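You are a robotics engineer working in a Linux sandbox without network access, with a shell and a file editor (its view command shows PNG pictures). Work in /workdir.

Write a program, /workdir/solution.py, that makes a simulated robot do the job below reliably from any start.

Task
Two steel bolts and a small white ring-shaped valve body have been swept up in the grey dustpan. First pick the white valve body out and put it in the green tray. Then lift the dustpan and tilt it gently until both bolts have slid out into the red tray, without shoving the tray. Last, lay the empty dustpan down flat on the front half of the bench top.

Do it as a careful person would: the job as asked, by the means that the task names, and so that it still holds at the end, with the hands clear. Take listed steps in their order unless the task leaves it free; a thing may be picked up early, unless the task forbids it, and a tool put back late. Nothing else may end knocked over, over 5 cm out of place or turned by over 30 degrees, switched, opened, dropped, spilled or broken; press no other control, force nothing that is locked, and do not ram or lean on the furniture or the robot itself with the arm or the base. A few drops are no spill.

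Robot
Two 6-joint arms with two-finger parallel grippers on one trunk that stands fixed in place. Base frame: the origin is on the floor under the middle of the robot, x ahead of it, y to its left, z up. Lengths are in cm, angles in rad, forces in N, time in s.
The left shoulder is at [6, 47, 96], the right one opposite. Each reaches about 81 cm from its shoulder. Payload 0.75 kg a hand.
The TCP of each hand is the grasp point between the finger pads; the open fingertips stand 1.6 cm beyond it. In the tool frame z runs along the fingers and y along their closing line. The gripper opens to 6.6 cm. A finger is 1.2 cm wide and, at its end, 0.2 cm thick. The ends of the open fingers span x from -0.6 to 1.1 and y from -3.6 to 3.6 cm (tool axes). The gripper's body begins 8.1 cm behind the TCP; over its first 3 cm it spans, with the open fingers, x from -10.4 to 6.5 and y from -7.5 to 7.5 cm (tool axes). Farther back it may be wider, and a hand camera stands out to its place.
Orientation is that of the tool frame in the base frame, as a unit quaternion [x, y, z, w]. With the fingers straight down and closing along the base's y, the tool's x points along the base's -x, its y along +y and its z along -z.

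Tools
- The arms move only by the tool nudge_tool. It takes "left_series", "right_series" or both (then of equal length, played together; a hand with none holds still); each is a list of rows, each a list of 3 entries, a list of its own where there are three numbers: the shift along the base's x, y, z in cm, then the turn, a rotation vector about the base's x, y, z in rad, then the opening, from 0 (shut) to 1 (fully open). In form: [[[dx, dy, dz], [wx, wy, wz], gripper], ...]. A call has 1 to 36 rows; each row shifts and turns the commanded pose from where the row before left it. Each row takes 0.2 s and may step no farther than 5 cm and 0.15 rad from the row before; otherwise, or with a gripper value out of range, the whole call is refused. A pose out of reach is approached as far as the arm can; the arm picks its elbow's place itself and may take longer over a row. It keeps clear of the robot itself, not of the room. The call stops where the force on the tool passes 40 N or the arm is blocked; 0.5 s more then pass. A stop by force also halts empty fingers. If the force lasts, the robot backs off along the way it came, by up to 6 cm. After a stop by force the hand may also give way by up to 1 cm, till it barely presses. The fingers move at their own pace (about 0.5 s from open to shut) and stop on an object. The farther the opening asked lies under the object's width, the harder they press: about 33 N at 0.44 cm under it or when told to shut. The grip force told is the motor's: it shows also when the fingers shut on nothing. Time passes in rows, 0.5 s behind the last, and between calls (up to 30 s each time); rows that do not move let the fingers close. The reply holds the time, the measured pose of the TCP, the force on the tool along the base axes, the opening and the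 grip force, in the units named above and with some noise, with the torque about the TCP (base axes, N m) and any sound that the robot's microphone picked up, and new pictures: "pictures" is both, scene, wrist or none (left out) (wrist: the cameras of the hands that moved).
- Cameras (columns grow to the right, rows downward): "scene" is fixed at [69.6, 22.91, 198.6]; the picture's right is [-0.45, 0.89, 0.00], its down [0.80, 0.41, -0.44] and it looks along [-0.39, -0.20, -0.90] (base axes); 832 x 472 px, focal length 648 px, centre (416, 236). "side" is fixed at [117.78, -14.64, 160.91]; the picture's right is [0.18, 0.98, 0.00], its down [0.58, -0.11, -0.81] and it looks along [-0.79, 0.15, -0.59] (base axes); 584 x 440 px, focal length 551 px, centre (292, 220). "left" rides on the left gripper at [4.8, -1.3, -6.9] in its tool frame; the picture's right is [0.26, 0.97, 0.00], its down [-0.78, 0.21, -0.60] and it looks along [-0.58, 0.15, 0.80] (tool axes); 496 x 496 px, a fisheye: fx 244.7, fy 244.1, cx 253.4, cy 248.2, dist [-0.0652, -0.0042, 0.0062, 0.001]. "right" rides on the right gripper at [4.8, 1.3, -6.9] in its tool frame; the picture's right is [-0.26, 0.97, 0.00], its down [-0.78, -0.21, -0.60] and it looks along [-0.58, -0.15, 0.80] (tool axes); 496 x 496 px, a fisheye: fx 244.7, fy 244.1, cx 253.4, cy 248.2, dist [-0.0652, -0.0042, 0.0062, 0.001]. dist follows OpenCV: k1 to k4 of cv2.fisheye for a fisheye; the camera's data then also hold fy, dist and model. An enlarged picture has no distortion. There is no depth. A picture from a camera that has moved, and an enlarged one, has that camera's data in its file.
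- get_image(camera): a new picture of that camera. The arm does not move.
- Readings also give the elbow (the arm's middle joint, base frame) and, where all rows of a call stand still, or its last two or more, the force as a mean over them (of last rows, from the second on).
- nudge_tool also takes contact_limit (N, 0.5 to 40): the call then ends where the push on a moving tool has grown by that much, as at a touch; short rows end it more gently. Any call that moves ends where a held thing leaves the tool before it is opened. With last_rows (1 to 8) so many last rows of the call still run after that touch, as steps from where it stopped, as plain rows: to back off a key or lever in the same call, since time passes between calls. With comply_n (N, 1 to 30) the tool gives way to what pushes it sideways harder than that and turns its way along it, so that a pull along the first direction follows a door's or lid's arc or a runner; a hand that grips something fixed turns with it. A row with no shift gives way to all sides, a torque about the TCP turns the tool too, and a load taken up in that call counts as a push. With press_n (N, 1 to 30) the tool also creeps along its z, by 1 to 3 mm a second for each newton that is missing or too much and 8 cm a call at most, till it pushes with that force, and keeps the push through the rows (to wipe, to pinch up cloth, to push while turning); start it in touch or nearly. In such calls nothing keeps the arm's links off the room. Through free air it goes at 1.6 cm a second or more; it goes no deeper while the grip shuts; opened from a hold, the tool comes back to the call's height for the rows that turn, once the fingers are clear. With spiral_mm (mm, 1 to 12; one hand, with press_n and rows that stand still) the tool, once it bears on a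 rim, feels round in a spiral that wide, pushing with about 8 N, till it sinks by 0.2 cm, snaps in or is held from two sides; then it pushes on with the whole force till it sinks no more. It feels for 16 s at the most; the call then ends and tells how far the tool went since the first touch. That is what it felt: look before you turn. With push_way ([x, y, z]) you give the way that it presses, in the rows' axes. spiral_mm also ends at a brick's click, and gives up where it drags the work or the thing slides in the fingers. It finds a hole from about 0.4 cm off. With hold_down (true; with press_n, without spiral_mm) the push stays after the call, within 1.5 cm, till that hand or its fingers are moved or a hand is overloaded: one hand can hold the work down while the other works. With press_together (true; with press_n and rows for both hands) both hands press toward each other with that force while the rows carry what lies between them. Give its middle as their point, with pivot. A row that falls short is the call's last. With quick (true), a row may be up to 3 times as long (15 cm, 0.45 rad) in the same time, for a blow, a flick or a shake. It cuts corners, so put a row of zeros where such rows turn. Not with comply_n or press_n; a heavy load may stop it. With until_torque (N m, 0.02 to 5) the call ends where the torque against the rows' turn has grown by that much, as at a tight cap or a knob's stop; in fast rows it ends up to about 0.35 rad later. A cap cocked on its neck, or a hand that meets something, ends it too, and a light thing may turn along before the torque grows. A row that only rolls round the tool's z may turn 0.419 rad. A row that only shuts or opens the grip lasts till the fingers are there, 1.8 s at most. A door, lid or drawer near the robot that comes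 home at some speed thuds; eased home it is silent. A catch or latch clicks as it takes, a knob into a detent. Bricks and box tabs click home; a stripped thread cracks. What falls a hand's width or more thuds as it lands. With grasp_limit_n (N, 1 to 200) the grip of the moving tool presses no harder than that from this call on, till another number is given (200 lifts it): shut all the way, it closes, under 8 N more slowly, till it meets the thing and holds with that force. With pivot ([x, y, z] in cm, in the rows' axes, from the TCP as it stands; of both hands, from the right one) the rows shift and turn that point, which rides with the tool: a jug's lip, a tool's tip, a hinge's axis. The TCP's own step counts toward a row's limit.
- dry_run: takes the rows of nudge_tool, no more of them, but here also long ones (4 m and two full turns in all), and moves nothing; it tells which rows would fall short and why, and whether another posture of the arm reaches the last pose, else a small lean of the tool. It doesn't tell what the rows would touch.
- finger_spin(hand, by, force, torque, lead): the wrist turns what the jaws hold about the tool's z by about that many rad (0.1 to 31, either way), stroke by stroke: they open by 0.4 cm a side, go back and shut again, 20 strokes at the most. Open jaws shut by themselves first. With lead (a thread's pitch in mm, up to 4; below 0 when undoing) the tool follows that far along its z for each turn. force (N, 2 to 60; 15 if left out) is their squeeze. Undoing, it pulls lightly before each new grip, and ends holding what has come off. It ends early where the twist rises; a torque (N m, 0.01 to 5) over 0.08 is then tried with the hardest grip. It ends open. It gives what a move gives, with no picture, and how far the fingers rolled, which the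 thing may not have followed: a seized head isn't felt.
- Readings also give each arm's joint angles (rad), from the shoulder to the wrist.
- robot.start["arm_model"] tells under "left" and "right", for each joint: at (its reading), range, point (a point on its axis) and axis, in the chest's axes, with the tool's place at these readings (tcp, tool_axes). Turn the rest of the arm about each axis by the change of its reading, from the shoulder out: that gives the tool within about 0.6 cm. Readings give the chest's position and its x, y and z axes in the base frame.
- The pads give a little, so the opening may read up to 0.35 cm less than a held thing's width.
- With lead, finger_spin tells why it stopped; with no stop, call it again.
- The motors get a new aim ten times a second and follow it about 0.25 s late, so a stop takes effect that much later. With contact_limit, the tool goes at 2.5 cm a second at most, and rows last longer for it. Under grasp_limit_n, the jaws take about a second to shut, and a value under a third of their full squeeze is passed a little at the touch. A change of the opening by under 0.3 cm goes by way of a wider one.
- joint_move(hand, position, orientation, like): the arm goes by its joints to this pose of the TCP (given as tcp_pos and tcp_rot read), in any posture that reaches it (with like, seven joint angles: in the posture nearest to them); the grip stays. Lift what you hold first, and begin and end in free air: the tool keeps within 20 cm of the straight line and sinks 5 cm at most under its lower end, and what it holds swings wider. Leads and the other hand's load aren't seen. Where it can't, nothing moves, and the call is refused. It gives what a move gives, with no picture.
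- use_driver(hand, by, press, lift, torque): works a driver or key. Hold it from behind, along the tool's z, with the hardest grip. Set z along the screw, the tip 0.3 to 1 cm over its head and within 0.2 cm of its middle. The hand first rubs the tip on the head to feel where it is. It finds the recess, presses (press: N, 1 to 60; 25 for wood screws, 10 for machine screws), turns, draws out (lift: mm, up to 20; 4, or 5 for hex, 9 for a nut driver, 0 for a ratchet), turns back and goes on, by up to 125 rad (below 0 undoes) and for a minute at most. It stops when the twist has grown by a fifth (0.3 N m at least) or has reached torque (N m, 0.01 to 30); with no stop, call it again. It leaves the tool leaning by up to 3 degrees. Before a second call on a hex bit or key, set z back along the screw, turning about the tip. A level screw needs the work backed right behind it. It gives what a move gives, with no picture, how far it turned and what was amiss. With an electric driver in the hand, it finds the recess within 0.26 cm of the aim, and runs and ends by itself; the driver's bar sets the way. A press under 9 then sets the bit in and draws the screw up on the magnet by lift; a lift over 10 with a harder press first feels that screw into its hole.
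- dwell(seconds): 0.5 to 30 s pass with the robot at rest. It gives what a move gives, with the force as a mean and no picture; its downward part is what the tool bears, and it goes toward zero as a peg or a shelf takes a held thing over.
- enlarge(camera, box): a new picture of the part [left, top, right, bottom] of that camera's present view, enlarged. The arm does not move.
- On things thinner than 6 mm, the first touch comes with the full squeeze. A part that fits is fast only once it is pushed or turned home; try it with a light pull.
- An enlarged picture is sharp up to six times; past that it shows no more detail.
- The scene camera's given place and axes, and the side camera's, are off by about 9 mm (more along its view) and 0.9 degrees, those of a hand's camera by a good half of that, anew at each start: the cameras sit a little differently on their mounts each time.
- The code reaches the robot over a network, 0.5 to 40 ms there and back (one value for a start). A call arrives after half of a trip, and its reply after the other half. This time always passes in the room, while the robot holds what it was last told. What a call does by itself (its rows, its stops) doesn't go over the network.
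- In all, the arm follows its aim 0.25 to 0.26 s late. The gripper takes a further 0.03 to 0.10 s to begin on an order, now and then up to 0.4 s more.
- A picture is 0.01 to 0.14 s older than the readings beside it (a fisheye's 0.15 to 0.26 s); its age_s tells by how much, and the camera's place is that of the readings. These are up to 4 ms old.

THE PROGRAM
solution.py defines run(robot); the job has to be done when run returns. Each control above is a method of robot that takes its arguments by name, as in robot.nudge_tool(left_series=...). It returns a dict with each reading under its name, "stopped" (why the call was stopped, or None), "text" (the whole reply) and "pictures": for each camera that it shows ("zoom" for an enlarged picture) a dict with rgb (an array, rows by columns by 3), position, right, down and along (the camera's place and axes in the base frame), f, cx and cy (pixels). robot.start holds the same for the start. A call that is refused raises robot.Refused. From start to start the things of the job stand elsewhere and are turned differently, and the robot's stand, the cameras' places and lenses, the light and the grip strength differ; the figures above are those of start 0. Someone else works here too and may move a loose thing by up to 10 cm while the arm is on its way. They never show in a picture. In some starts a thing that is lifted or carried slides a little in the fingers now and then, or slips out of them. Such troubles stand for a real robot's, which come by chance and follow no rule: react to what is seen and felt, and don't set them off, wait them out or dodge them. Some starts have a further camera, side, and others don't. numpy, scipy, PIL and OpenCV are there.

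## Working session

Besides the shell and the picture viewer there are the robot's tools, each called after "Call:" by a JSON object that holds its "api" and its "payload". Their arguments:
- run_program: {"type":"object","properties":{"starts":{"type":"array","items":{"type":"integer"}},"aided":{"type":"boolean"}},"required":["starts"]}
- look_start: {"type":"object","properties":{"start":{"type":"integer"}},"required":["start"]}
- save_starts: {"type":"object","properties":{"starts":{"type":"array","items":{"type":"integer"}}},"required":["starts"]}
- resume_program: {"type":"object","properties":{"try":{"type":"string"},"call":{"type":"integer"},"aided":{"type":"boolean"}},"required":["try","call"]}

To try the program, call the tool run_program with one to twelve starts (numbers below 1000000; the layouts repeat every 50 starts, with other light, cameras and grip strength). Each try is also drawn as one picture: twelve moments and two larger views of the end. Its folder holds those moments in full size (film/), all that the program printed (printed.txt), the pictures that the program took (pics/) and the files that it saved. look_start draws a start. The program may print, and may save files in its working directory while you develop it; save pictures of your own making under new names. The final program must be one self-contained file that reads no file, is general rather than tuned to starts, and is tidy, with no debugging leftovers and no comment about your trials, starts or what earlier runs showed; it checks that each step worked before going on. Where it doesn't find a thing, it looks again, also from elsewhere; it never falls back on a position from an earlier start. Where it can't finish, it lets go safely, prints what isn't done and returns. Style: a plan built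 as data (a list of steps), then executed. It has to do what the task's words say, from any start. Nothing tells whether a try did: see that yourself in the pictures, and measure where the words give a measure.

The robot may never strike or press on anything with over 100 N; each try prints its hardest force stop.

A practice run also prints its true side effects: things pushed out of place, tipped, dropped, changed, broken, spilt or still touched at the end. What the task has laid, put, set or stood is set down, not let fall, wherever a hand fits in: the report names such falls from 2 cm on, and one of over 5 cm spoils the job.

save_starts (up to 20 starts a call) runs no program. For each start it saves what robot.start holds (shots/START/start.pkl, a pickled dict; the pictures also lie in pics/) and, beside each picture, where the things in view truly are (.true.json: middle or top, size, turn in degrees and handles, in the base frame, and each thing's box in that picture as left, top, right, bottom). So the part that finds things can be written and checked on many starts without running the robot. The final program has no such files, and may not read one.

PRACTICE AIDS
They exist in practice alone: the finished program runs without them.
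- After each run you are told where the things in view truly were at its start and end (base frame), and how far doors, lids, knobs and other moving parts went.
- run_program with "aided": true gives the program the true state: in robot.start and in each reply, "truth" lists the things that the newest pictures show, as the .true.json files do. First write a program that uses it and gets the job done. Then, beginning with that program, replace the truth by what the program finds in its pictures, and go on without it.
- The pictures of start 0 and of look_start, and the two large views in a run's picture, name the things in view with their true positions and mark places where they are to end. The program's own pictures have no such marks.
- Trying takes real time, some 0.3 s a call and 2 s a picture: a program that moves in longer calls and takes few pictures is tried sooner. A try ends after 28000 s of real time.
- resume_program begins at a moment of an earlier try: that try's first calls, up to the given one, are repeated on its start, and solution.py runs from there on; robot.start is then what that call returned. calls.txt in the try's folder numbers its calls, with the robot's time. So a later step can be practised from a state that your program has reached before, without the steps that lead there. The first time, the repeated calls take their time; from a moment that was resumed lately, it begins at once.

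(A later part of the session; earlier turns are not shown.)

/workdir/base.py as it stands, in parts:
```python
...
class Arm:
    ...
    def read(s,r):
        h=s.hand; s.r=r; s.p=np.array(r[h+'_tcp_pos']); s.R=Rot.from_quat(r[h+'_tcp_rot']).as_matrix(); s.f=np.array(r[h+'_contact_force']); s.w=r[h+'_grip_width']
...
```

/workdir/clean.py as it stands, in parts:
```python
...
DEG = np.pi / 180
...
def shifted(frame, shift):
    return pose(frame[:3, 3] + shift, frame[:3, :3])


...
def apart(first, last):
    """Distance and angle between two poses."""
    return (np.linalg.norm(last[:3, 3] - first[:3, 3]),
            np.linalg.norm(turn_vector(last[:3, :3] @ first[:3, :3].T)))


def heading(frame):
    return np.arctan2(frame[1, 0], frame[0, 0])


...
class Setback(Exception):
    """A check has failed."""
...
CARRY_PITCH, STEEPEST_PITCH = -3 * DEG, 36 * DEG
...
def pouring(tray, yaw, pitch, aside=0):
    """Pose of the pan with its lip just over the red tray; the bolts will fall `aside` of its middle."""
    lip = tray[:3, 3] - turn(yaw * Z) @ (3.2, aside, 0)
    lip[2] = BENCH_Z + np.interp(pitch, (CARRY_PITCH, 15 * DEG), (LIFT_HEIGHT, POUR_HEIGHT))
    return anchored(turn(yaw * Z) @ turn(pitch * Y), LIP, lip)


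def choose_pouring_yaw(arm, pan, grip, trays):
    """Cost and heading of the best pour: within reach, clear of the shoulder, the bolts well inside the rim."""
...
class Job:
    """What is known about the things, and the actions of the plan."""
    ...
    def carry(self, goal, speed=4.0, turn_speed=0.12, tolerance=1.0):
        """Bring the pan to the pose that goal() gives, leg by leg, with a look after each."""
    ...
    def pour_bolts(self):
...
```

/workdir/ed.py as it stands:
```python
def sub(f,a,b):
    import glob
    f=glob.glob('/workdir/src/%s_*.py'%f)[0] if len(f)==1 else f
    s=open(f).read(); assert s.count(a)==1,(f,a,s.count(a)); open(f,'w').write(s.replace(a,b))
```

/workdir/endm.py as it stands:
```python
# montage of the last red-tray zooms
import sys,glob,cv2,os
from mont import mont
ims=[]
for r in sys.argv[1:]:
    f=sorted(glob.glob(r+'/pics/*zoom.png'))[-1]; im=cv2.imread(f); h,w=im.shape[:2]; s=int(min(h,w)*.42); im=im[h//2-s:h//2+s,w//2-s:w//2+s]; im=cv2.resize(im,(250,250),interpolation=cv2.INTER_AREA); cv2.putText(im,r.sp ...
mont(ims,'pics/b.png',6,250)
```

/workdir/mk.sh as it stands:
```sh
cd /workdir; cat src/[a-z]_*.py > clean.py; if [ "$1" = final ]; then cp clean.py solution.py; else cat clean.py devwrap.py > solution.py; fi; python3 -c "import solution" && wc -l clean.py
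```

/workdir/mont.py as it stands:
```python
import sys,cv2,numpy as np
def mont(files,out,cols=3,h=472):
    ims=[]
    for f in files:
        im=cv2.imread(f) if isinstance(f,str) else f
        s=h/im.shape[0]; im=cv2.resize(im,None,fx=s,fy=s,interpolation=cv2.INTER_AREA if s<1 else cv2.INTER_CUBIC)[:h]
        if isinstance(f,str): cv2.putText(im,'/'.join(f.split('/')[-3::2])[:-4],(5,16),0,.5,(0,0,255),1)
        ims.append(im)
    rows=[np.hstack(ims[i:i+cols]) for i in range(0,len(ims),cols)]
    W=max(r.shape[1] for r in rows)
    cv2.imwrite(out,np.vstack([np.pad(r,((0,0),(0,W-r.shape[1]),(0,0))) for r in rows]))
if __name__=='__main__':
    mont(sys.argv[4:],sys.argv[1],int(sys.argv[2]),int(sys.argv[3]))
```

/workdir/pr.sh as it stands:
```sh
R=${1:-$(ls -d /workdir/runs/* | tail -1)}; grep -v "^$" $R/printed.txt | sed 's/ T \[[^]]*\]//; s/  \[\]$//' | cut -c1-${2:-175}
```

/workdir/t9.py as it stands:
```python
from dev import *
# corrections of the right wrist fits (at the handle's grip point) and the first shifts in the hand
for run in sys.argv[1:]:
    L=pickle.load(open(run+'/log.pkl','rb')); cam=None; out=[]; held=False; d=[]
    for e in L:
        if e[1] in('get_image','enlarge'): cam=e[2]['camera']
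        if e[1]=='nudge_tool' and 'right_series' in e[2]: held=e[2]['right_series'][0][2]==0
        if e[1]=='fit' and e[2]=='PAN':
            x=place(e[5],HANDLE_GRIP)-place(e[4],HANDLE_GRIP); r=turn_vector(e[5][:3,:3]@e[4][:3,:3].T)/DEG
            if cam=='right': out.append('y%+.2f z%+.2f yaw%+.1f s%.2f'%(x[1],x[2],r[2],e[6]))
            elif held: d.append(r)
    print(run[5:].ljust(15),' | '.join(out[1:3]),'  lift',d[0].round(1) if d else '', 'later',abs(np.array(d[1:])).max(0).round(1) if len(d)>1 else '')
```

View /workdir/pics/b.png

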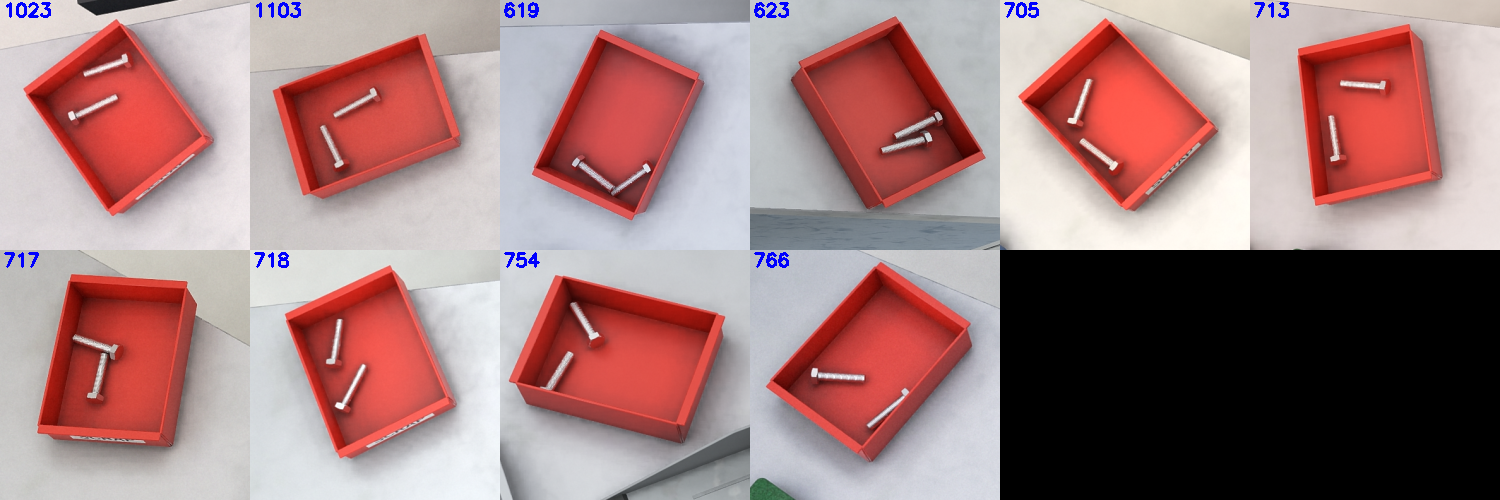

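```bash
cd /workdir && for s in 619 766; do echo == $s; sh pr.sh runs/029_start$s 130 | awk '/^== pour_bolts/{p=1} /^== check_pan_empty/{p=0} p' | grep -v "things_in\|enlarge\|miss" | sed "s/ *find_tray ('red', /      tray/" | head -70; done; sh pr.sh runs/029_start713 130 | grep -B2 -A2 "miss.* \(1.9[0-9]\|2.0[0-9 ]\)\]"
```

```text
== 619
== pour_bolts
  #49 t119 nudge r [-4.58 -7.54 -0.57] -> [ 33.75 -15.22 100.42] F [  6.  14. -12.] w 2.18 
  #50 t120 nudge r [ 0.03 -0.1  -1.83] -> [ 33.69 -15.56  99.99] F [3. 3. 3.] w 2.18 
     fit PAN [ 35.55 -10.96  96.13][-9.7 -3.6  1.8] d [ 0.3   0.13 -0.11] [ 0.6 -0.3  0.2] share 0.95
      tray'[ 46.86 -40.36  88.  ][155.1   0.    0. ]')
  #52 t125 nudge r [-4.63 -7.33  0.74] -> [ 29.11 -22.73  99.98] F [  5.  13. -11.] w 2.18 
     fit PAN [ 30.98 -19.25  95.93][-18.5  -3.    1.4] d [ 0.36  0.01 -0.14] [ 0.7 -0.1  0. ] share 0.96
      tray'[ 46.85 -40.37  88.  ][155.1   0.    0. ]')
  #54 t130 nudge r [-4.99 -7.22 -0.47] -> [ 24.11 -29.92 100.01] F [  3.  12. -11.] w 2.18 
     fit PAN [ 25.81 -27.5   95.61][-26.7  -2.7   1.3] d [ 0.3  -0.04 -0.32] [ 0.5 -0.1 -0. ] share 0.96
      tray'[ 46.86 -40.38  88.  ][155.1   0.    0. ]')
  #56 t135 nudge r [ 0.7  -0.01  3.25] -> [ 24.66 -30.24 103.25] F [ -1.   0. -12.] w 2.18 
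  #57 t136 nudge r [ 0.15 -0.19 -0.36] -> [ 24.74 -30.15 103.06] F [-0. 13. -6.] w 2.18 
     fit PAN [ 25.83 -27.64  98.22][-27.8   6.3   0.5] d [ 0.26 -0.15  0.83] [ 0.4 -1.4 -0.9] share 0.93
      tray'[ 46.86 -40.38  88.  ][155.1   0.    0. ]')
  #59 t139 nudge r [-0.12  0.11 -1.02] -> [ 24.66 -30.22 102.37] F [1. 4. 1.] w 2.18 
     fit PAN [ 25.67 -27.61  97.41][-26.9   7.2   0. ] d [-0.06 -0.   -0.03] [-0.   0.3  0.1] share 0.92
      tray'[ 46.86 -40.39  88.  ][155.1   0.    0. ]')
  #61 t144 nudge r [ 1.27 -0.19  3.07] -> [ 25.93 -30.58 104.84] F [ -2.   1. -11.] w 2.18 
     fit PAN [ 26.47 -27.94  99.63][-27.4  14.   -0.3] d [ 0.22 -0.27  0.66] [-0.  -1.1 -0.8] share 0.93
      tray'[ 46.87 -40.38  88.  ][155.1   0.    0. ]')
  #63 t148 nudge r [-0.15  0.17 -1.21] -> [ 25.81 -30.29 104.28] F [0. 0. 3.] w 2.18 
     fit PAN [ 26.24 -27.51  98.97][-27.2  15.3   0. ] d [-0.04  0.06  0.03] [ 0.2  0.1 -0.1] share 0.94
      tray'[ 46.86 -40.38  88.  ][155.1   0.    0. ]')
  #65 t156 nudge r [ 1.15 -0.7   3.52] -> [ 26.87 -30.92 107.06] F [ -2.   2. -11.] w 2.18 
     fit PAN [ 26.92 -28.22 101.53][-27.3  20.3  -0.6] d [ 0.11 -0.35  0.39] [-0.2 -0.7 -0.8] share 0.91
      tray'[ 47.06 -40.44  88.  ][154.8   0.    0. ]')
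  #67 t159 nudge r [ 0.2   0.06 -0.55] -> [ 27.09 -30.89 106.94] F [-3.  1. -3.] w 2.18 
     fit PAN [ 27.1  -28.13 101.39][-27.3  21.1  -0. ] d [0.03 0.   0.09] [ 0.  -0.2  0.1] share 0.89
      tray'[ 47.06 -40.44  88.  ][154.8   0.    0. ]')
  #69 t167 nudge r [ 1.35 -0.57  2.73] -> [ 28.44 -31.41 109.12] F [ -2.   2. -10.] w 2.18 
     fit PAN [ 27.97 -28.66 103.31][-27.7  26.3  -0.5] d [ 0.08 -0.31  0.35] [-0.4 -0.7 -0.8] share 0.90
      tray'[ 47.06 -40.44  88.  ][154.8   0.    0. ]')
  #71 t171 nudge r [0. 0. 2.] -> [ 28.53 -31.13 111.15] F [  2.   0. -11.] w 2.18 
  #72 t176 nudge r [ -4.14   2.11 -14.44] -> [ 24.51 -29.32  97.62] F [1. 4. 3.] w 2.18 
  #73 t178 nudge r [-0.18  0.06  0.55] -> [ 24.35 -29.26  97.72] F [  0.  11. -11.] w 2.18 
     fit PAN [ 25.82 -26.67  93.12][-24.6   0.2  -2. ] d [-0.05  0.76 -2.4 ] [-0.7  4.5  2.6] share 0.93
      tray'[ 47.06 -40.44  88.  ][154.8   0.    0. ]')
  #75 t181 nudge r [-0.14 -0.18  2.08] -> [ 24.08 -29.71  99.65] F [  1.  -3. -12.] w 2.18 
     fit PAN [ 25.79 -27.32  95.41][-26.5  -3.   -0. ] d [ 0.09 -0.01 -0.01] [-0.2 -0.2  0.2] share 0.96
      tray'[ 47.06 -40.45  88.  ][154.8   0.    0. ]')
== 766
== pour_bolts
  #46 t105 nudge r [ -4.83 -10.82   0.  ] -> [ 27.95  -2.2  101.69] F [  2.  19. -11.] w 2.28 
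  #47 t106 nudge r [ 0.    0.17 -3.04] -> [ 27.81  -2.43 100.78] F [ 1. -1.  1.] w 2.28 
  #48 t108 nudge r [ 0.14  0.4  -0.32] -> [ 27.79  -2.16 100.12] F [ -2. -16.   1.] w 2.28 
     fit PAN [32.81 -2.55 95.03][-6.2  0.1 -0.6] d [ 0.01  0.   -0.21] [0.2 2.  0. ] share 0.93
      tray'[ 45.4  -36.42  88.  ][168.3   0.    0. ]')
  #50 t113 nudge r [ -4.84 -11.1    1.34] -> [ 23.22 -12.89 100.81] F [  1.  14. -12.] w 2.28 
  #51 t114 nudge r [-0.28  0.18 -1.48] -> [ 23.04 -13.09 100.37] F [  2. -12.   0.] w 2.28 
     fit PAN [ 28.03 -14.4   95.18][-13.7  -1.1  -0.2] d [ 0.05 -0.07 -0.31] [ 0.2  0.4 -0.1] share 0.91
      tray'[ 45.42 -36.41  88.  ][168.2   0.    0. ]')
  #53 t120 nudge r [ -4.95 -10.81   0.87] -> [ 17.98 -23.4  101.05] F [ -1.  10. -12.] w 2.28 
  #54 t122 nudge r [ 0.07 -0.16 -1.08] -> [ 17.95 -23.88 100.66] F [-0.  3.  3.] w 2.28 
     fit PAN [ 22.7  -26.24  95.18][-21.2  -2.4   0.8] d [-0.1  -0.27 -0.53] [ 0.2  0.7 -0.3] share 0.88
      tray'[ 45.37 -36.4   88.  ][168.1   0.    0. ]')
  #56 t124 nudge r [0.03 0.74 0.3 ] -> [ 17.91 -23.41 100.71] F [  2. -11.   2.] w 2.28 
     fit PAN [ 22.69 -25.79  95.24][-20.7  -2.8   0. ] d [ 0.03  0.02 -0.03] [-0.  -0.1  0.2] share 0.89
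      tray'[ 45.36 -36.4   88.  ][168.1   0.    0. ]')
  #58 t129 nudge r [ 1.28 -0.31  3.83] -> [ 19.18 -23.38 104.  ] F [ -2.   2. -12.] w 2.28 
  #59 t131 nudge r [ 0.04 -0.48 -0.09] -> [ 19.26 -23.56 104.08] F [-3. 13. -8.] w 2.28 
     fit PAN [ 23.23 -25.54  97.93][-21.2   6.6   0.1] d [0.17 0.16 0.44] [ 0.4 -0.5  0.2] share 0.82
      tray'[ 45.35 -36.41  88.  ][168.1   0.    0. ]')
  #61 t136 nudge r [ 1.19 -0.27  2.09] -> [ 20.38 -24.09 105.79] F [ -2.   2. -12.] w 2.28 
     fit PAN [ 23.58 -25.73  99.03][-20.8  15.    0. ] d [0.15 0.03 0.27] [ 0.3 -0.5  0.1] share 0.87
      tray'[ 45.35 -36.41  88.  ][168.1   0.    0. ]')
  #63 t144 nudge r [ 1.36 -0.47  2.67] -> [ 21.69 -24.45 108.57] F [ -1.   0. -10.] w 2.28 
     fit PAN [ 24.32 -25.77 101.67][-21.1  20.5   0.5] d [0.11 0.1  0.39] [ 0.2 -0.5  0.1] share 0.87
      tray'[ 45.32 -36.62  88.  ][167.8   0.    0. ]')
  #65 t148 nudge r [-0.01 -0.59 -0.72] -> [ 21.68 -24.83 108.16] F [-1. 13. -1.] w 2.28 
     fit PAN [ 24.26 -26.18 101.26][-21.   21.1  -0.3] d [ 0.03 -0.    0.04] [0. 0. 0.] share 0.86
      tray'[ 45.34 -36.63  88.  ][167.9   0.    0. ]')
  #67 t156 nudge r [ 1.49 -0.41  2.68] -> [ 23.19 -25.33 110.47] F [-3.  0. -9.] w 2.28 
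     fit PAN [ 25.19 -26.46 103.36][-21.3  26.6  -0.2] d [0.12 0.01 0.24] [ 0.1 -0.6 -0. ] share 0.86
      tray'[ 45.34 -36.63  88.  ][167.9   0.    0. ]')
  #69 t159 nudge r [0. 0. 2.] -> [ 23.19 -25.14 112.29] F [ -0.   2. -11.] w 2.28 
  #70 t165 nudge r [ -4.96   1.86 -13.55] -> [ 18.34 -23.72  99.83] F [1. 3. 3.] w 2.27 
  #71 t166 nudge r [-0.17  0.43 -0.09] -> [ 18.28 -23.53  99.58] F [  2. -11.   1.] w 2.27 
     fit PAN [ 22.94 -26.06  94.07][-21.6  -1.8  -1.3] d [-0.11 -0.45 -1.4 ] [-0.8  2.2 -1. ] share 0.90
      tray'[ 45.34 -36.63  88.  ][167.9   0.    0. ]')
     find_tray ('green', '[44.81 34.44 88.  ][101.3   0.    0. ]')
  #20 t52 nudge l [-7.71 27.64 -0.45] -> [45.09 34.62 98.56] F [14. -7. -1.] w 2.62 
       miss [-0.11 -0.29  1.99]
  #21 t54 nudge l [ 0.18  0.26 -3.17] -> [45.07 35.16 96.62] F [ 0. -1.  5.] w 2.62 
       miss [-0.13  0.25  0.05]
```

```bash
cd /workdir && python3 - <<'E'
from ed import sub
sub('g','''    def pour_bolts(self):
        _, yaw = choose_pouring_yaw(self.right, self.pan, self.grip, self.trays)
        sightings, aside = [], 0
''','''    def carry_pan_to_tray(self):
        for _ in range(3):
            tray = self.trays["red"]
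            _, yaw = choose_pouring_yaw(self.right, self.pan, self.grip, self.trays)
            self.carry(partial(pouring, tray, yaw, CARRY_PITCH))
            distance, angle = apart(tray, self.trays["red"])
            if distance < 2 and angle < 10 * DEG:
                return
        raise Setback("the red tray does not stay in its place")

    def tilt_pan(self):
        """Tilt the pan by stages about its lip, which stays just over the rim, and level it again."""
        yaw, sightings, aside = heading(self.pan), [], 0
''')
sub('g','''        self.carry(lambda: pouring(self.trays["red"], yaw, CARRY_PITCH, aside), tolerance=3)''','''        self.carry(lambda: shifted(pouring(self.trays["red"], yaw, CARRY_PITCH, aside), 2 * Z), tolerance=3)''')
sub('g','[Job.take_pan, Job.pour_bolts, Job.check_pan_empty]','[Job.take_pan, Job.carry_pan_to_tray, Job.tilt_pan, Job.check_pan_empty]')
sub('f','''TILTS = [(CARRY_PITCH, 0.12), (7 * DEG, 0.08), (15 * DEG, 0.06), (21 * DEG, 0.02), (27 * DEG, 0.02),
         (STEEPEST_PITCH, 0.03)]''','''TILTS = [(7 * DEG, 0.08), (15 * DEG, 0.06), (21 * DEG, 0.02), (27 * DEG, 0.02), (STEEPEST_PITCH, 0.03)]''')
E
sh mk.sh; awk 'length>120{print FILENAME": "FNR}' clean.py; python3 - <<'E'
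import ast,re,collections
s=open('/workdir/clean.py').read(); t=ast.parse(s)
c=collections.Counter(re.findall(r'[A-Za-z_]\w*',s))
names=set()
for n in ast.walk(t):
    if isinstance(n,(ast.FunctionDef,ast.ClassDef)): names.add(n.name)
    if isinstance(n,ast.Name) and isinstance(n.ctx,ast.Store): names.add(n.id)
    if isinstance(n,ast.Attribute) and isinstance(n.ctx,ast.Store): names.add(n.attr)
    if isinstance(n,ast.arg): names.add(n.arg)
    if isinstance(n,ast.alias): names.add(n.asname or n.name)
print([n for n in names if c[n]<2])
E
```

```text
1174 clean.py
['run']
```

Call:
{"api": "run_program", "payload": {"starts": [8707,15309,27211,33414,46125,58328,67429,74531,81233,99034,123436,777738]}}

```text
start 8707: the program ran to its end; ended at 205 s after 89 calls; force stops 0; side effects: none; picture: runs/030_start8707/film.png
truly, at the start (base frame, cm): valve body middle [52.7, 7.0, 89.5], turned -90.0 degrees; passed tray middle [51.0, 35.0, 90.0], turned 12.0 degrees; dustpan middle [48.9, -1.0, 91.2], turned 0.0 degrees; scrap tray middle [54.6, -40.2, 90.2], turned -94.0 degrees; bolt middle [52.7, 2.0, 89.2], turned -90.0 degrees; bolt middle [52.7, -4.0, 89.2], turned -90.0 degrees; bench top top [60.0, 15.0, 88.0], turned -90.0 degrees
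truly, at the end (base frame, cm): valve body middle [50.9, 34.8, 89.4], turned -75.0 degrees; passed tray middle [51.0, 35.0, 90.0], turned 12.0 degrees; dustpan middle [48.0, -3.0, 91.2], turned 0.0 degrees; scrap tray middle [54.4, -40.8, 90.2], turned -93.0 degrees; bolt middle [51.2, -39.2, 89.0], turned -126.0 degrees; bolt middle [48.7, -46.0, 89.1], turned -173.0 degrees; bench top top [60.0, 15.0, 88.0], turned -90.0 degrees
truly, parts that move: kitchen scale tare button slides from 0 (shut) to 2 (open) mm: -0 at the start, -0 to -0 on the way, -0 at the end; seal test button slides from 0 (shut) to 4 (open) mm: -0 at the start, -0 to -0 on the way, -0 at the end

start 15309: the program ran to its end; ended at 209 s after 92 calls; force stops 0; side effects: none; picture: runs/030_start15309/film.png
truly, at the start (base frame, cm): valve body middle [47.7, 12.0, 89.5], turned -90.0 degrees; passed tray middle [46.7, 26.9, 90.0], turned -178.0 degrees; dustpan middle [43.9, 4.0, 91.2], turned 0.0 degrees; scrap tray middle [43.5, -33.5, 90.2], turned 33.0 degrees; bolt middle [47.7, 7.0, 89.2], turned -90.0 degrees; bolt middle [47.7, 1.0, 89.2], turned -90.0 degrees; bench top top [55.0, 20.0, 88.0], turned -90.0 degrees
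truly, at the end (base frame, cm): valve body middle [46.6, 27.1, 89.4], turned -91.0 degrees; passed tray middle [46.7, 26.9, 90.0], turned -178.0 degrees; dustpan middle [43.0, 1.7, 91.2], turned 0.0 degrees; scrap tray middle [43.2, -33.7, 90.2], turned 32.0 degrees; bolt middle [47.3, -30.0, 89.1], turned 119.0 degrees; bolt middle [44.5, -37.5, 89.1], turned -147.0 degrees; bench top top [55.0, 20.0, 88.0], turned -90.0 degrees
truly, parts that move: kitchen scale tare button slides from 0 (shut) to 2 (open) mm: -0 at the start, -0 to -0 on the way, -0 at the end; seal test button slides from 0 (shut) to 4 (open) mm: -0 at the start, -0 to -0 on the way, -0 at the end; pressure plate slides from 0 (shut) to 52 (open) mm: 0 at the start, 0 to 0 on the way, 0 at the end

start 27211: the program ran to its end; ended at 201 s after 90 calls; force stops 0; side effects: none; picture: runs/030_start27211/film.png
truly, at the start (base frame, cm): valve body middle [52.7, 12.0, 89.5], turned -90.0 degrees; passed tray middle [47.4, 35.3, 90.0], turned 147.0 degrees; dustpan middle [48.9, 4.0, 91.2], turned 0.0 degrees; scrap tray middle [51.3, -32.7, 90.2], turned 68.0 degrees; bolt middle [52.7, 7.0, 89.2], turned -90.0 degrees; bolt middle [52.7, 1.0, 89.2], turned -90.0 degrees; bench top top [60.0, 20.0, 88.0], turned -90.0 degrees
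truly, at the end (base frame, cm): valve body middle [47.4, 35.4, 89.4], turned -130.0 degrees; passed tray middle [47.4, 35.3, 90.0], turned 148.0 degrees; dustpan middle [48.0, 1.8, 91.2], turned 0.0 degrees; scrap tray middle [51.6, -33.2, 90.2], turned 67.0 degrees; bolt middle [53.0, -37.4, 89.1], turned -89.0 degrees; bolt middle [55.7, -37.4, 89.1], turned -120.0 degrees; bench top top [60.0, 20.0, 88.0], turned -90.0 degrees
truly, parts that move: kitchen scale tare button slides from 0 (shut) to 2 (open) mm: -0 at the start, -0 to -0 on the way, -0 at the end; seal test button slides from 0 (shut) to 4 (open) mm: -0 at the start, -0 to -0 on the way, -0 at the end; pressure plate slides from 0 (shut) to 52 (open) mm: 0 at the start, 0 to 0 on the way, 0 at the end; right press button slides from 0 (shut) to 4 (open) mm: -0 at the start, -0 to -0 on the way, -0 at the end; sealing screw turns from 0 (shut) to 1980 (open) degrees: 0 at the start, 0 to 0 on the way, 0 at the end

start 33414: the program ran to its end; ended at 198 s after 91 calls; force stops 0; side effects: none; picture: runs/030_start33414/film.png
truly, at the start (base frame, cm): valve body middle [42.7, 12.0, 89.5], turned -90.0 degrees; passed tray middle [44.8, 27.4, 90.0], turned -78.0 degrees; dustpan middle [38.9, 4.0, 91.2], turned 0.0 degrees; scrap tray middle [39.2, -31.8, 90.2], turned 48.0 degrees; bolt middle [42.7, 7.0, 89.2], turned -90.0 degrees; bolt middle [42.7, 1.0, 89.2], turned -90.0 degrees; bench top top [50.0, 20.0, 88.0], turned -90.0 degrees
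truly, at the end (base frame, cm): valve body middle [44.8, 27.5, 89.4], turned -30.0 degrees; passed tray middle [44.8, 27.4, 90.0], turned -78.0 degrees; dustpan middle [38.0, 2.0, 91.2], turned -1.0 degrees; scrap tray middle [39.1, -32.0, 90.2], turned 48.0 degrees; bolt middle [41.0, -29.5, 88.9], turned -151.0 degrees; bolt middle [40.8, -38.6, 89.2], turned -178.0 degrees; bench top top [50.0, 20.0, 88.0], turned -90.0 degrees
truly, parts that move: kitchen scale tare button slides from 0 (shut) to 2 (open) mm: -0 at the start, -0 to -0 on the way, -0 at the end; seal test button slides from 0 (shut) to 4 (open) mm: -0 at the start, -0 to -0 on the way, -0 at the end; sealing screw turns from 0 (shut) to 1980 (open) degrees: 0 at the start, 0 to 0 on the way, 0 at the end; pressure plate slides from 0 (shut) to 52 (open) mm: 0 at the start, 0 to 0 on the way, 0 at the end

start 46125: the program ran to its end; ended at 208 s after 92 calls; force stops 0; side effects: none; picture: runs/030_start46125/film.png
truly, at the start (base frame, cm): valve body middle [52.7, 2.0, 89.5], turned -90.0 degrees; passed tray middle [52.1, 23.4, 90.0], turned -112.0 degrees; dustpan middle [48.9, -6.0, 91.2], turned 0.0 degrees; scrap tray middle [55.1, -37.8, 90.2], turned 25.0 degrees; bolt middle [52.7, -3.0, 89.2], turned -90.0 degrees; bolt middle [52.7, -9.0, 89.2], turned -90.0 degrees; bench top top [60.0, 10.0, 88.0], turned -90.0 degrees
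truly, at the end (base frame, cm): valve body middle [51.7, 23.8, 89.4], turned -29.0 degrees; passed tray middle [52.1, 23.4, 90.0], turned -112.0 degrees; dustpan middle [47.9, -7.8, 91.2], turned 0.0 degrees; scrap tray middle [55.1, -37.8, 90.2], turned 25.0 degrees; bolt middle [55.8, -38.1, 89.2], turned -108.0 degrees; bolt middle [59.7, -43.3, 89.0], turned 12.0 degrees; bench top top [60.0, 10.0, 88.0], turned -90.0 degrees
truly, parts that move: kitchen scale tare button slides from 0 (shut) to 2 (open) mm: -0 at the start, -0 to -0 on the way, -0 at the end; seal test button slides from 0 (shut) to 4 (open) mm: -0 at the start, -0 to -0 on the way, -0 at the end; sealing pad slides from 0 (shut) to 4 (open) mm: -0 at the start, -0 to -0 on the way, -0 at the end; pressure plate slides from 0 (shut) to 52 (open) mm: 0 at the start, 0 to 0 on the way, 0 at the end; right press button slides from 0 (shut) to 4 (open) mm: -0 at the start, -0 to -0 on the way, -0 at the end

start 58328: the program ran to its end; ended at 209 s after 95 calls; force stops 0; side effects: none; picture: runs/030_start58328/film.png
truly, at the start (base frame, cm): valve body middle [47.7, 2.0, 89.5], turned -90.0 degrees; passed tray middle [44.2, 20.6, 90.0], turned 80.0 degrees; dustpan middle [43.9, -6.0, 91.2], turned 0.0 degrees; scrap tray middle [51.5, -31.6, 90.2], turned -134.0 degrees; bolt middle [47.7, -3.0, 89.2], turned -90.0 degrees; bolt middle [47.7, -9.0, 89.2], turned -90.0 degrees; bench top top [55.0, 10.0, 88.0], turned -90.0 degrees
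truly, at the end (base frame, cm): valve body middle [44.2, 20.8, 89.4], turned -19.0 degrees; passed tray middle [44.2, 20.6, 90.0], turned 81.0 degrees; dustpan middle [43.0, -7.1, 91.2], turned 0.0 degrees; scrap tray middle [51.5, -31.6, 90.2], turned -134.0 degrees; bolt middle [49.8, -32.2, 89.2], turned -148.0 degrees; bolt middle [53.8, -38.1, 88.9], turned -132.0 degrees; bench top top [55.0, 10.0, 88.0], turned -90.0 degrees
truly, parts that move: kitchen scale tare button slides from 0 (shut) to 2 (open) mm: -0 at the start, -0 to -0 on the way, -0 at the end; seal test button slides from 0 (shut) to 4 (open) mm: -0 at the start, -0 to -0 on the way, -0 at the end; sealing pad slides from 0 (shut) to 4 (open) mm: -0 at the start, -0 to -0 on the way, -0 at the end; pressure plate slides from 0 (shut) to 52 (open) mm: 0 at the start, 0 to 0 on the way, 0 at the end; sealing screw turns from 0 (shut) to 1980 (open) degrees: 0 at the start, 0 to 0 on the way, 0 at the end

start 67429: the program ran to its end; ended at 202 s after 88 calls; force stops 0; side effects: none; picture: runs/030_start67429/film.png
truly, at the start (base frame, cm): valve body middle [47.7, 2.0, 89.5], turned -90.0 degrees; passed tray middle [45.3, 28.5, 90.0], turned -78.0 degrees; dustpan middle [43.9, -6.0, 91.2], turned 0.0 degrees; scrap tray middle [44.2, -38.5, 90.2], turned -69.0 degrees; bolt middle [47.7, -3.0, 89.2], turned -90.0 degrees; bolt middle [47.7, -9.0, 89.2], turned -90.0 degrees; bench top top [55.0, 10.0, 88.0], turned -90.0 degrees
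truly, at the end (base frame, cm): valve body middle [45.4, 28.5, 89.4], turned -167.0 degrees; passed tray middle [45.3, 28.5, 90.0], turned -78.0 degrees; dustpan middle [43.1, -8.3, 91.2], turned 0.0 degrees; scrap tray middle [44.5, -39.2, 90.2], turned -68.0 degrees; bolt middle [50.3, -40.2, 88.9], turned 43.0 degrees; bolt middle [40.8, -41.1, 88.9], turned -139.0 degrees; bench top top [55.0, 10.0, 88.0], turned -90.0 degrees
truly, parts that move: kitchen scale tare button slides from 0 (shut) to 2 (open) mm: -0 at the start, -0 to -0 on the way, -0 at the end; seal test button slides from 0 (shut) to 4 (open) mm: -0 at the start, -0 to -0 on the way, -0 at the end; sealing pad slides from 0 (shut) to 4 (open) mm: -0 at the start, -0 to -0 on the way, -0 at the end; pressure plate slides from 0 (shut) to 52 (open) mm: 0 at the start, 0 to 0 on the way, 0 at the end

start 74531: the program ran to its end; ended at 194 s after 86 calls; force stops 0; side effects: none; picture: runs/030_start74531/film.png
truly, at the start (base frame, cm): valve body middle [47.7, 7.0, 89.5], turned -90.0 degrees; passed tray middle [47.3, 30.4, 90.0], turned 84.0 degrees; dustpan middle [43.9, -1.0, 91.2], turned 0.0 degrees; scrap tray middle [51.8, -33.2, 90.2], turned 170.0 degrees; bolt middle [47.7, 2.0, 89.2], turned -90.0 degrees; bolt middle [47.7, -4.0, 89.2], turned -90.0 degrees; bench top top [55.0, 15.0, 88.0], turned -90.0 degrees
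truly, at the end (base frame, cm): valve body middle [47.2, 30.5, 89.4], turned -19.0 degrees; passed tray middle [47.3, 30.4, 90.0], turned 84.0 degrees; dustpan middle [43.1, -3.0, 91.2], turned 0.0 degrees; scrap tray middle [52.0, -33.4, 90.2], turned 171.0 degrees; bolt middle [54.0, -35.2, 88.9], turned -162.0 degrees; bolt middle [48.0, -37.1, 89.1], turned -172.0 degrees; bench top top [55.0, 15.0, 88.0], turned -90.0 degrees
truly, parts that move: kitchen scale tare button slides from 0 (shut) to 2 (open) mm: -0 at the start, -0 to -0 on the way, -0 at the end; seal test button slides from 0 (shut) to 4 (open) mm: -0 at the start, -0 to -0 on the way, -0 at the end; sealing screw turns from 0 (shut) to 1980 (open) degrees: 0 at the start, 0 to 0 on the way, 0 at the end

start 81233: the program ran to its end; ended at 196 s after 84 calls; force stops 0; side effects: none; picture: runs/030_start81233/film.png
truly, at the start (base frame, cm): valve body middle [42.7, 12.0, 89.5], turned -90.0 degrees; passed tray middle [38.8, 44.5, 90.0], turned 174.0 degrees; dustpan middle [38.9, 4.0, 91.2], turned 0.0 degrees; scrap tray middle [42.6, -30.1, 90.2], turned -26.0 degrees; bolt middle [42.7, 7.0, 89.2], turned -90.0 degrees; bolt middle [42.7, 1.0, 89.2], turned -90.0 degrees; bench top top [50.0, 20.0, 88.0], turned -90.0 degrees; nail brush middle [62.0, -52.0, 89.7], turned 5.0 degrees; sponge middle [62.0, -43.0, 89.6]; kitchen scale tare button middle [56.4, 18.5, 89.9], slid to -0.0 (shut 0.0, open 0.2)
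truly, at the end (base frame, cm): valve body middle [38.9, 44.5, 89.4], turned -99.0 degrees; passed tray middle [38.8, 44.5, 90.0], turned 174.0 degrees; dustpan middle [38.5, 1.7, 91.2], turned 0.0 degrees; scrap tray middle [42.7, -30.2, 90.2], turned -26.0 degrees; bolt middle [42.0, -32.4, 88.9], turned -177.0 degrees; bolt middle [42.6, -37.8, 91.1], turned -103.0 degrees; bench top top [50.0, 20.0, 88.0], turned -90.0 degrees
truly, parts that move: kitchen scale tare button slides from 0 (shut) to 2 (open) mm: -0 at the start, -0 to -0 on the way, -0 at the end; seal test button slides from 0 (shut) to 4 (open) mm: -0 at the start, -0 to -0 on the way, -0 at the end; right press button slides from 0 (shut) to 4 (open) mm: -0 at the start, -0 to -0 on the way, -0 at the end; pressure plate slides from 0 (shut) to 52 (open) mm: 0 at the start, 0 to 0 on the way, 0 at the end; sealing screw turns from 0 (shut) to 1980 (open) degrees: 0 at the start, 0 to 0 on the way, 0 at the end

start 99034: the program ran to its end; ended at 204 s after 89 calls; force stops 0; side effects: none; picture: runs/030_start99034/film.png
truly, at the start (base frame, cm): valve body middle [52.7, 2.0, 89.5], turned -90.0 degrees; passed tray middle [45.9, 24.4, 90.0], turned -66.0 degrees; dustpan middle [48.9, -6.0, 91.2], turned 0.0 degrees; scrap tray middle [57.6, -40.2, 90.2], turned -92.0 degrees; bolt middle [52.7, -3.0, 89.2], turned -90.0 degrees; bolt middle [52.7, -9.0, 89.2], turned -90.0 degrees; bench top top [60.0, 10.0, 88.0], turned -90.0 degrees
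truly, at the end (base frame, cm): valve body middle [45.1, 24.7, 89.4], turned -169.0 degrees; passed tray middle [45.9, 24.4, 90.0], turned -66.0 degrees; dustpan middle [48.0, -8.1, 91.2], turned 0.0 degrees; scrap tray middle [57.5, -40.2, 90.2], turned -92.0 degrees; bolt middle [55.4, -44.9, 88.8], turned 165.0 degrees; bolt middle [51.2, -41.5, 89.1], turned -83.0 degrees; bench top top [60.0, 10.0, 88.0], turned -90.0 degrees
truly, parts that move: kitchen scale tare button slides from 0 (shut) to 2 (open) mm: -0 at the start, -0 to -0 on the way, -0 at the end; seal test button slides from 0 (shut) to 4 (open) mm: -0 at the start, -0 to -0 on the way, -0 at the end; sealing pad slides from 0 (shut) to 4 (open) mm: -0 at the start, -0 to -0 on the way, -0 at the end; pressure plate slides from 0 (shut) to 52 (open) mm: 0 at the start, 0 to 0 on the way, 0 at the end

start 123436: the program ran to its end; ended at 210 s after 91 calls; force stops 0; side effects: none; picture: runs/030_start123436/film.png
truly, at the start (base frame, cm): valve body middle [52.7, 7.0, 89.5], turned -90.0 degrees; passed tray middle [48.8, 35.0, 90.0], turned -103.0 degrees; dustpan middle [48.9, -1.0, 91.2], turned 0.0 degrees; scrap tray middle [52.5, -38.5, 90.2], turned 19.0 degrees; bolt middle [52.7, 2.0, 89.2], turned -90.0 degrees; bolt middle [52.7, -4.0, 89.2], turned -90.0 degrees; bench top top [60.0, 15.0, 88.0], turned -90.0 degrees
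truly, at the end (base frame, cm): valve body middle [49.0, 34.6, 89.4], turned -31.0 degrees; passed tray middle [48.8, 35.0, 90.0], turned -103.0 degrees; dustpan middle [48.0, -3.2, 91.2], turned 0.0 degrees; scrap tray middle [52.6, -38.8, 90.2], turned 19.0 degrees; bolt middle [50.1, -36.1, 88.9], turned -135.0 degrees; bolt middle [49.9, -46.4, 91.1], turned 156.0 degrees; bench top top [60.0, 15.0, 88.0], turned -90.0 degrees
truly, parts that move: kitchen scale tare button slides from 0 (shut) to 2 (open) mm: -0 at the start, -0 to -0 on the way, -0 at the end; seal test button slides from 0 (shut) to 4 (open) mm: -0 at the start, -0 to -0 on the way, -0 at the end; right press button slides from 0 (shut) to 4 (open) mm: -0 at the start, -0 to -0 on the way, -0 at the end; sealing screw turns from 0 (shut) to 1980 (open) degrees: 0 at the start, 0 to 0 on the way, 0 at the end

start 777738: the program ran to its end; ended at 205 s after 91 calls; force stops 0; side effects: none; picture: runs/030_start777738/film.png
truly, at the start (base frame, cm): valve body middle [47.7, 7.0, 89.5], turned -90.0 degrees; passed tray middle [47.5, 40.0, 90.0], turned -49.0 degrees; dustpan middle [43.9, -1.0, 91.2], turned 0.0 degrees; scrap tray middle [45.0, -36.8, 90.2], turned -41.0 degrees; bolt middle [47.7, 2.0, 89.2], turned -90.0 degrees; bolt middle [47.7, -4.0, 89.2], turned -90.0 degrees; bench top top [55.0, 15.0, 88.0], turned -90.0 degrees
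truly, at the end (base frame, cm): valve body middle [48.0, 39.7, 89.4], turned -133.0 degrees; passed tray middle [47.5, 40.0, 90.0], turned -49.0 degrees; dustpan middle [43.1, -3.3, 91.2], turned 0.0 degrees; scrap tray middle [44.8, -37.0, 90.2], turned -41.0 degrees; bolt middle [46.2, -39.3, 89.2], turned 108.0 degrees; bolt middle [43.1, -42.7, 88.9], turned -110.0 degrees; bench top top [55.0, 15.0, 88.0], turned -90.0 degrees
truly, parts that move: kitchen scale tare button slides from 0 (shut) to 2 (open) mm: -0 at the start, -0 to -0 on the way, -0 at the end; seal test button slides from 0 (shut) to 4 (open) mm: -0 at the start, -0 to -0 on the way, -0 at the end; right press button slides from 0 (shut) to 4 (open) mm: -0 at the start, -0 to -0 on the way, -0 at the end; sealing screw turns from 0 (shut) to 1980 (open) degrees: 0 at the start, 0 to 0 on the way, 0 at the end
```

```bash
cd /workdir && python3 sm.py runs/030*; python3 t9.py runs/030*; python3 endm.py runs/030*
```

```text
030_start123436 Lpan 0.85 valve 0.86 green 0.43 Rpan 0.75 zoom 0.90 missz -1.1/1.5 F27 tray [1.0, 1.0, 2.0] skew ['12'] ['cpu 70']
030_start15309 Lpan 0.85 valve 0.89 green 0.99 Rpan 0.80 zoom 0.89 missz -0.8/1.4 F27 tray [1.0, 1.0, 2.0] skew ['12'] ['cpu 69']
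030_start27211 Lpan 0.80 valve 0.90 green 0.90 Rpan 0.77 zoom 0.89 missz -1.0/1.4 F26 tray [1.0, 1.0, 2.0] skew ['12'] ['cpu 65']
030_start33414 Lpan 0.91 valve 0.90 green 0.97 Rpan 0.85 zoom 0.89 missz -0.9/0.8 F24 tray [1.0, 1.0, 2.0] skew ['24'] ['cpu 63']
030_start46125 Lpan 0.74 valve 0.75 green 0.86 Rpan 0.80 zoom 0.87 missz -0.8/1.4 F27 tray [1.0, 1.0, 2.0] skew ['12'] ['cpu 72']
030_start58328 Lpan 0.83 valve 0.92 green 0.90 Rpan 0.82 zoom 0.90 missz -1.0/1.2 F24 tray [1.0, 1.0, 2.0] skew ['12'] ['cpu 67']
030_start67429 Lpan 0.87 valve 0.85 green 0.77 Rpan 0.81 zoom 0.87 missz -0.6/1.7 F25 tray [1.0, 1.0, 2.0] skew ['12'] ['cpu 69']
       #26 t59 nudge l [-3.42  1.28 11.86] -> [ 43.02  29.06 110.3 ] F [ 6. -3. -5.] w 4.75  ('left hand out of reach, approached as far as the arm can', 'row 9 (row 9: joint 
030_start74531 Lpan 0.85 valve 0.93 green 0.89 Rpan 0.80 zoom 0.87 missz -0.6/1.0 F24 tray [1.0, 1.0, 2.0] skew ['12'] ['cpu 62']
030_start777738 Lpan 0.77 valve 0.90 green 0.91 Rpan 0.77 zoom 0.89 missz -0.8/0.9 F32 tray [1.0, 1.0, 2.0] skew ['12'] ['cpu 66']
030_start81233 Lpan 0.90 valve 0.89 green 0.96 Rpan 0.84 zoom 0.86 missz -1.2/1.7 F28 tray [1.0, 1.0, 2.0] skew ['12'] ['cpu 65']
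030_start8707 Lpan 0.82 valve 0.86 green 0.89 Rpan 0.80 zoom 0.88 missz -0.9/1.0 F30 tray [1.0, 1.0, 2.0] skew ['18'] ['cpu 63']
030_start99034 Lpan 0.81 valve 0.90 green 0.89 Rpan 0.78 zoom 0.87 missz -0.5/0.9 F33 tray [1.0, 1.0, 2.0] skew ['18'] ['cpu 62']
030_start123436 y+0.19 z-0.05 yaw-1.2 s0.81 | y+0.08 z+0.03 yaw-0.4 s0.83   lift [ 0.  -0.1 -0.3] later [0.5 1.6 1.3]
030_start15309  y-0.07 z-0.05 yaw-0.3 s0.80   lift [ 0.2 -0.5  0. ] later [0.9 3.3 0.6]
030_start27211  y+0.15 z+0.08 yaw-0.3 s0.80   lift [-0.4  0.9  0.1] later [0.2 0.5 1.1]
030_start33414  y-0.23 z-0.07 yaw+0.8 s0.85   lift [ 0.5 -1.1 -0.2] later [0.5 5.1 1.5]
030_start46125  y+0.16 z+0.02 yaw-0.5 s0.89   lift [ 0.1 -0.6 -0.5] later [0.4 2.6 2.8]
030_start58328  y+0.10 z+0.12 yaw-0.2 s0.86   lift [ 0.2 -0.3  0.3] later [0.7 2.2 3.4]
030_start67429  y-0.05 z-0.20 yaw+0.1 s0.88   lift [-0.8 -0.2  0.3] later [1.2 1.2 0.7]
030_start74531  y-0.11 z-0.14 yaw-0.0 s0.83   lift [-0.9  0.8  0.5] later [0.4 2.2 0.6]
030_start777738 y-0.07 z-0.09 yaw-0.0 s0.87   lift [ 0.4 -1.4 -0.6] later [0.9 3.6 0.8]
030_start81233  y+0.02 z+0.04 yaw-0.1 s0.84   lift [-0.2  1.6  0.3] later [0.4 3.1 0.9]
030_start8707   y-0.05 z+0.01 yaw+0.1 s0.84   lift [ 0.2 -1.2  0.2] later [0.2 0.5 0.7]
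030_start99034  y-0.24 z-0.09 yaw+0.2 s0.78   lift [-0.3  0.4  0.7] later [0.4 1.7 0.9]
```

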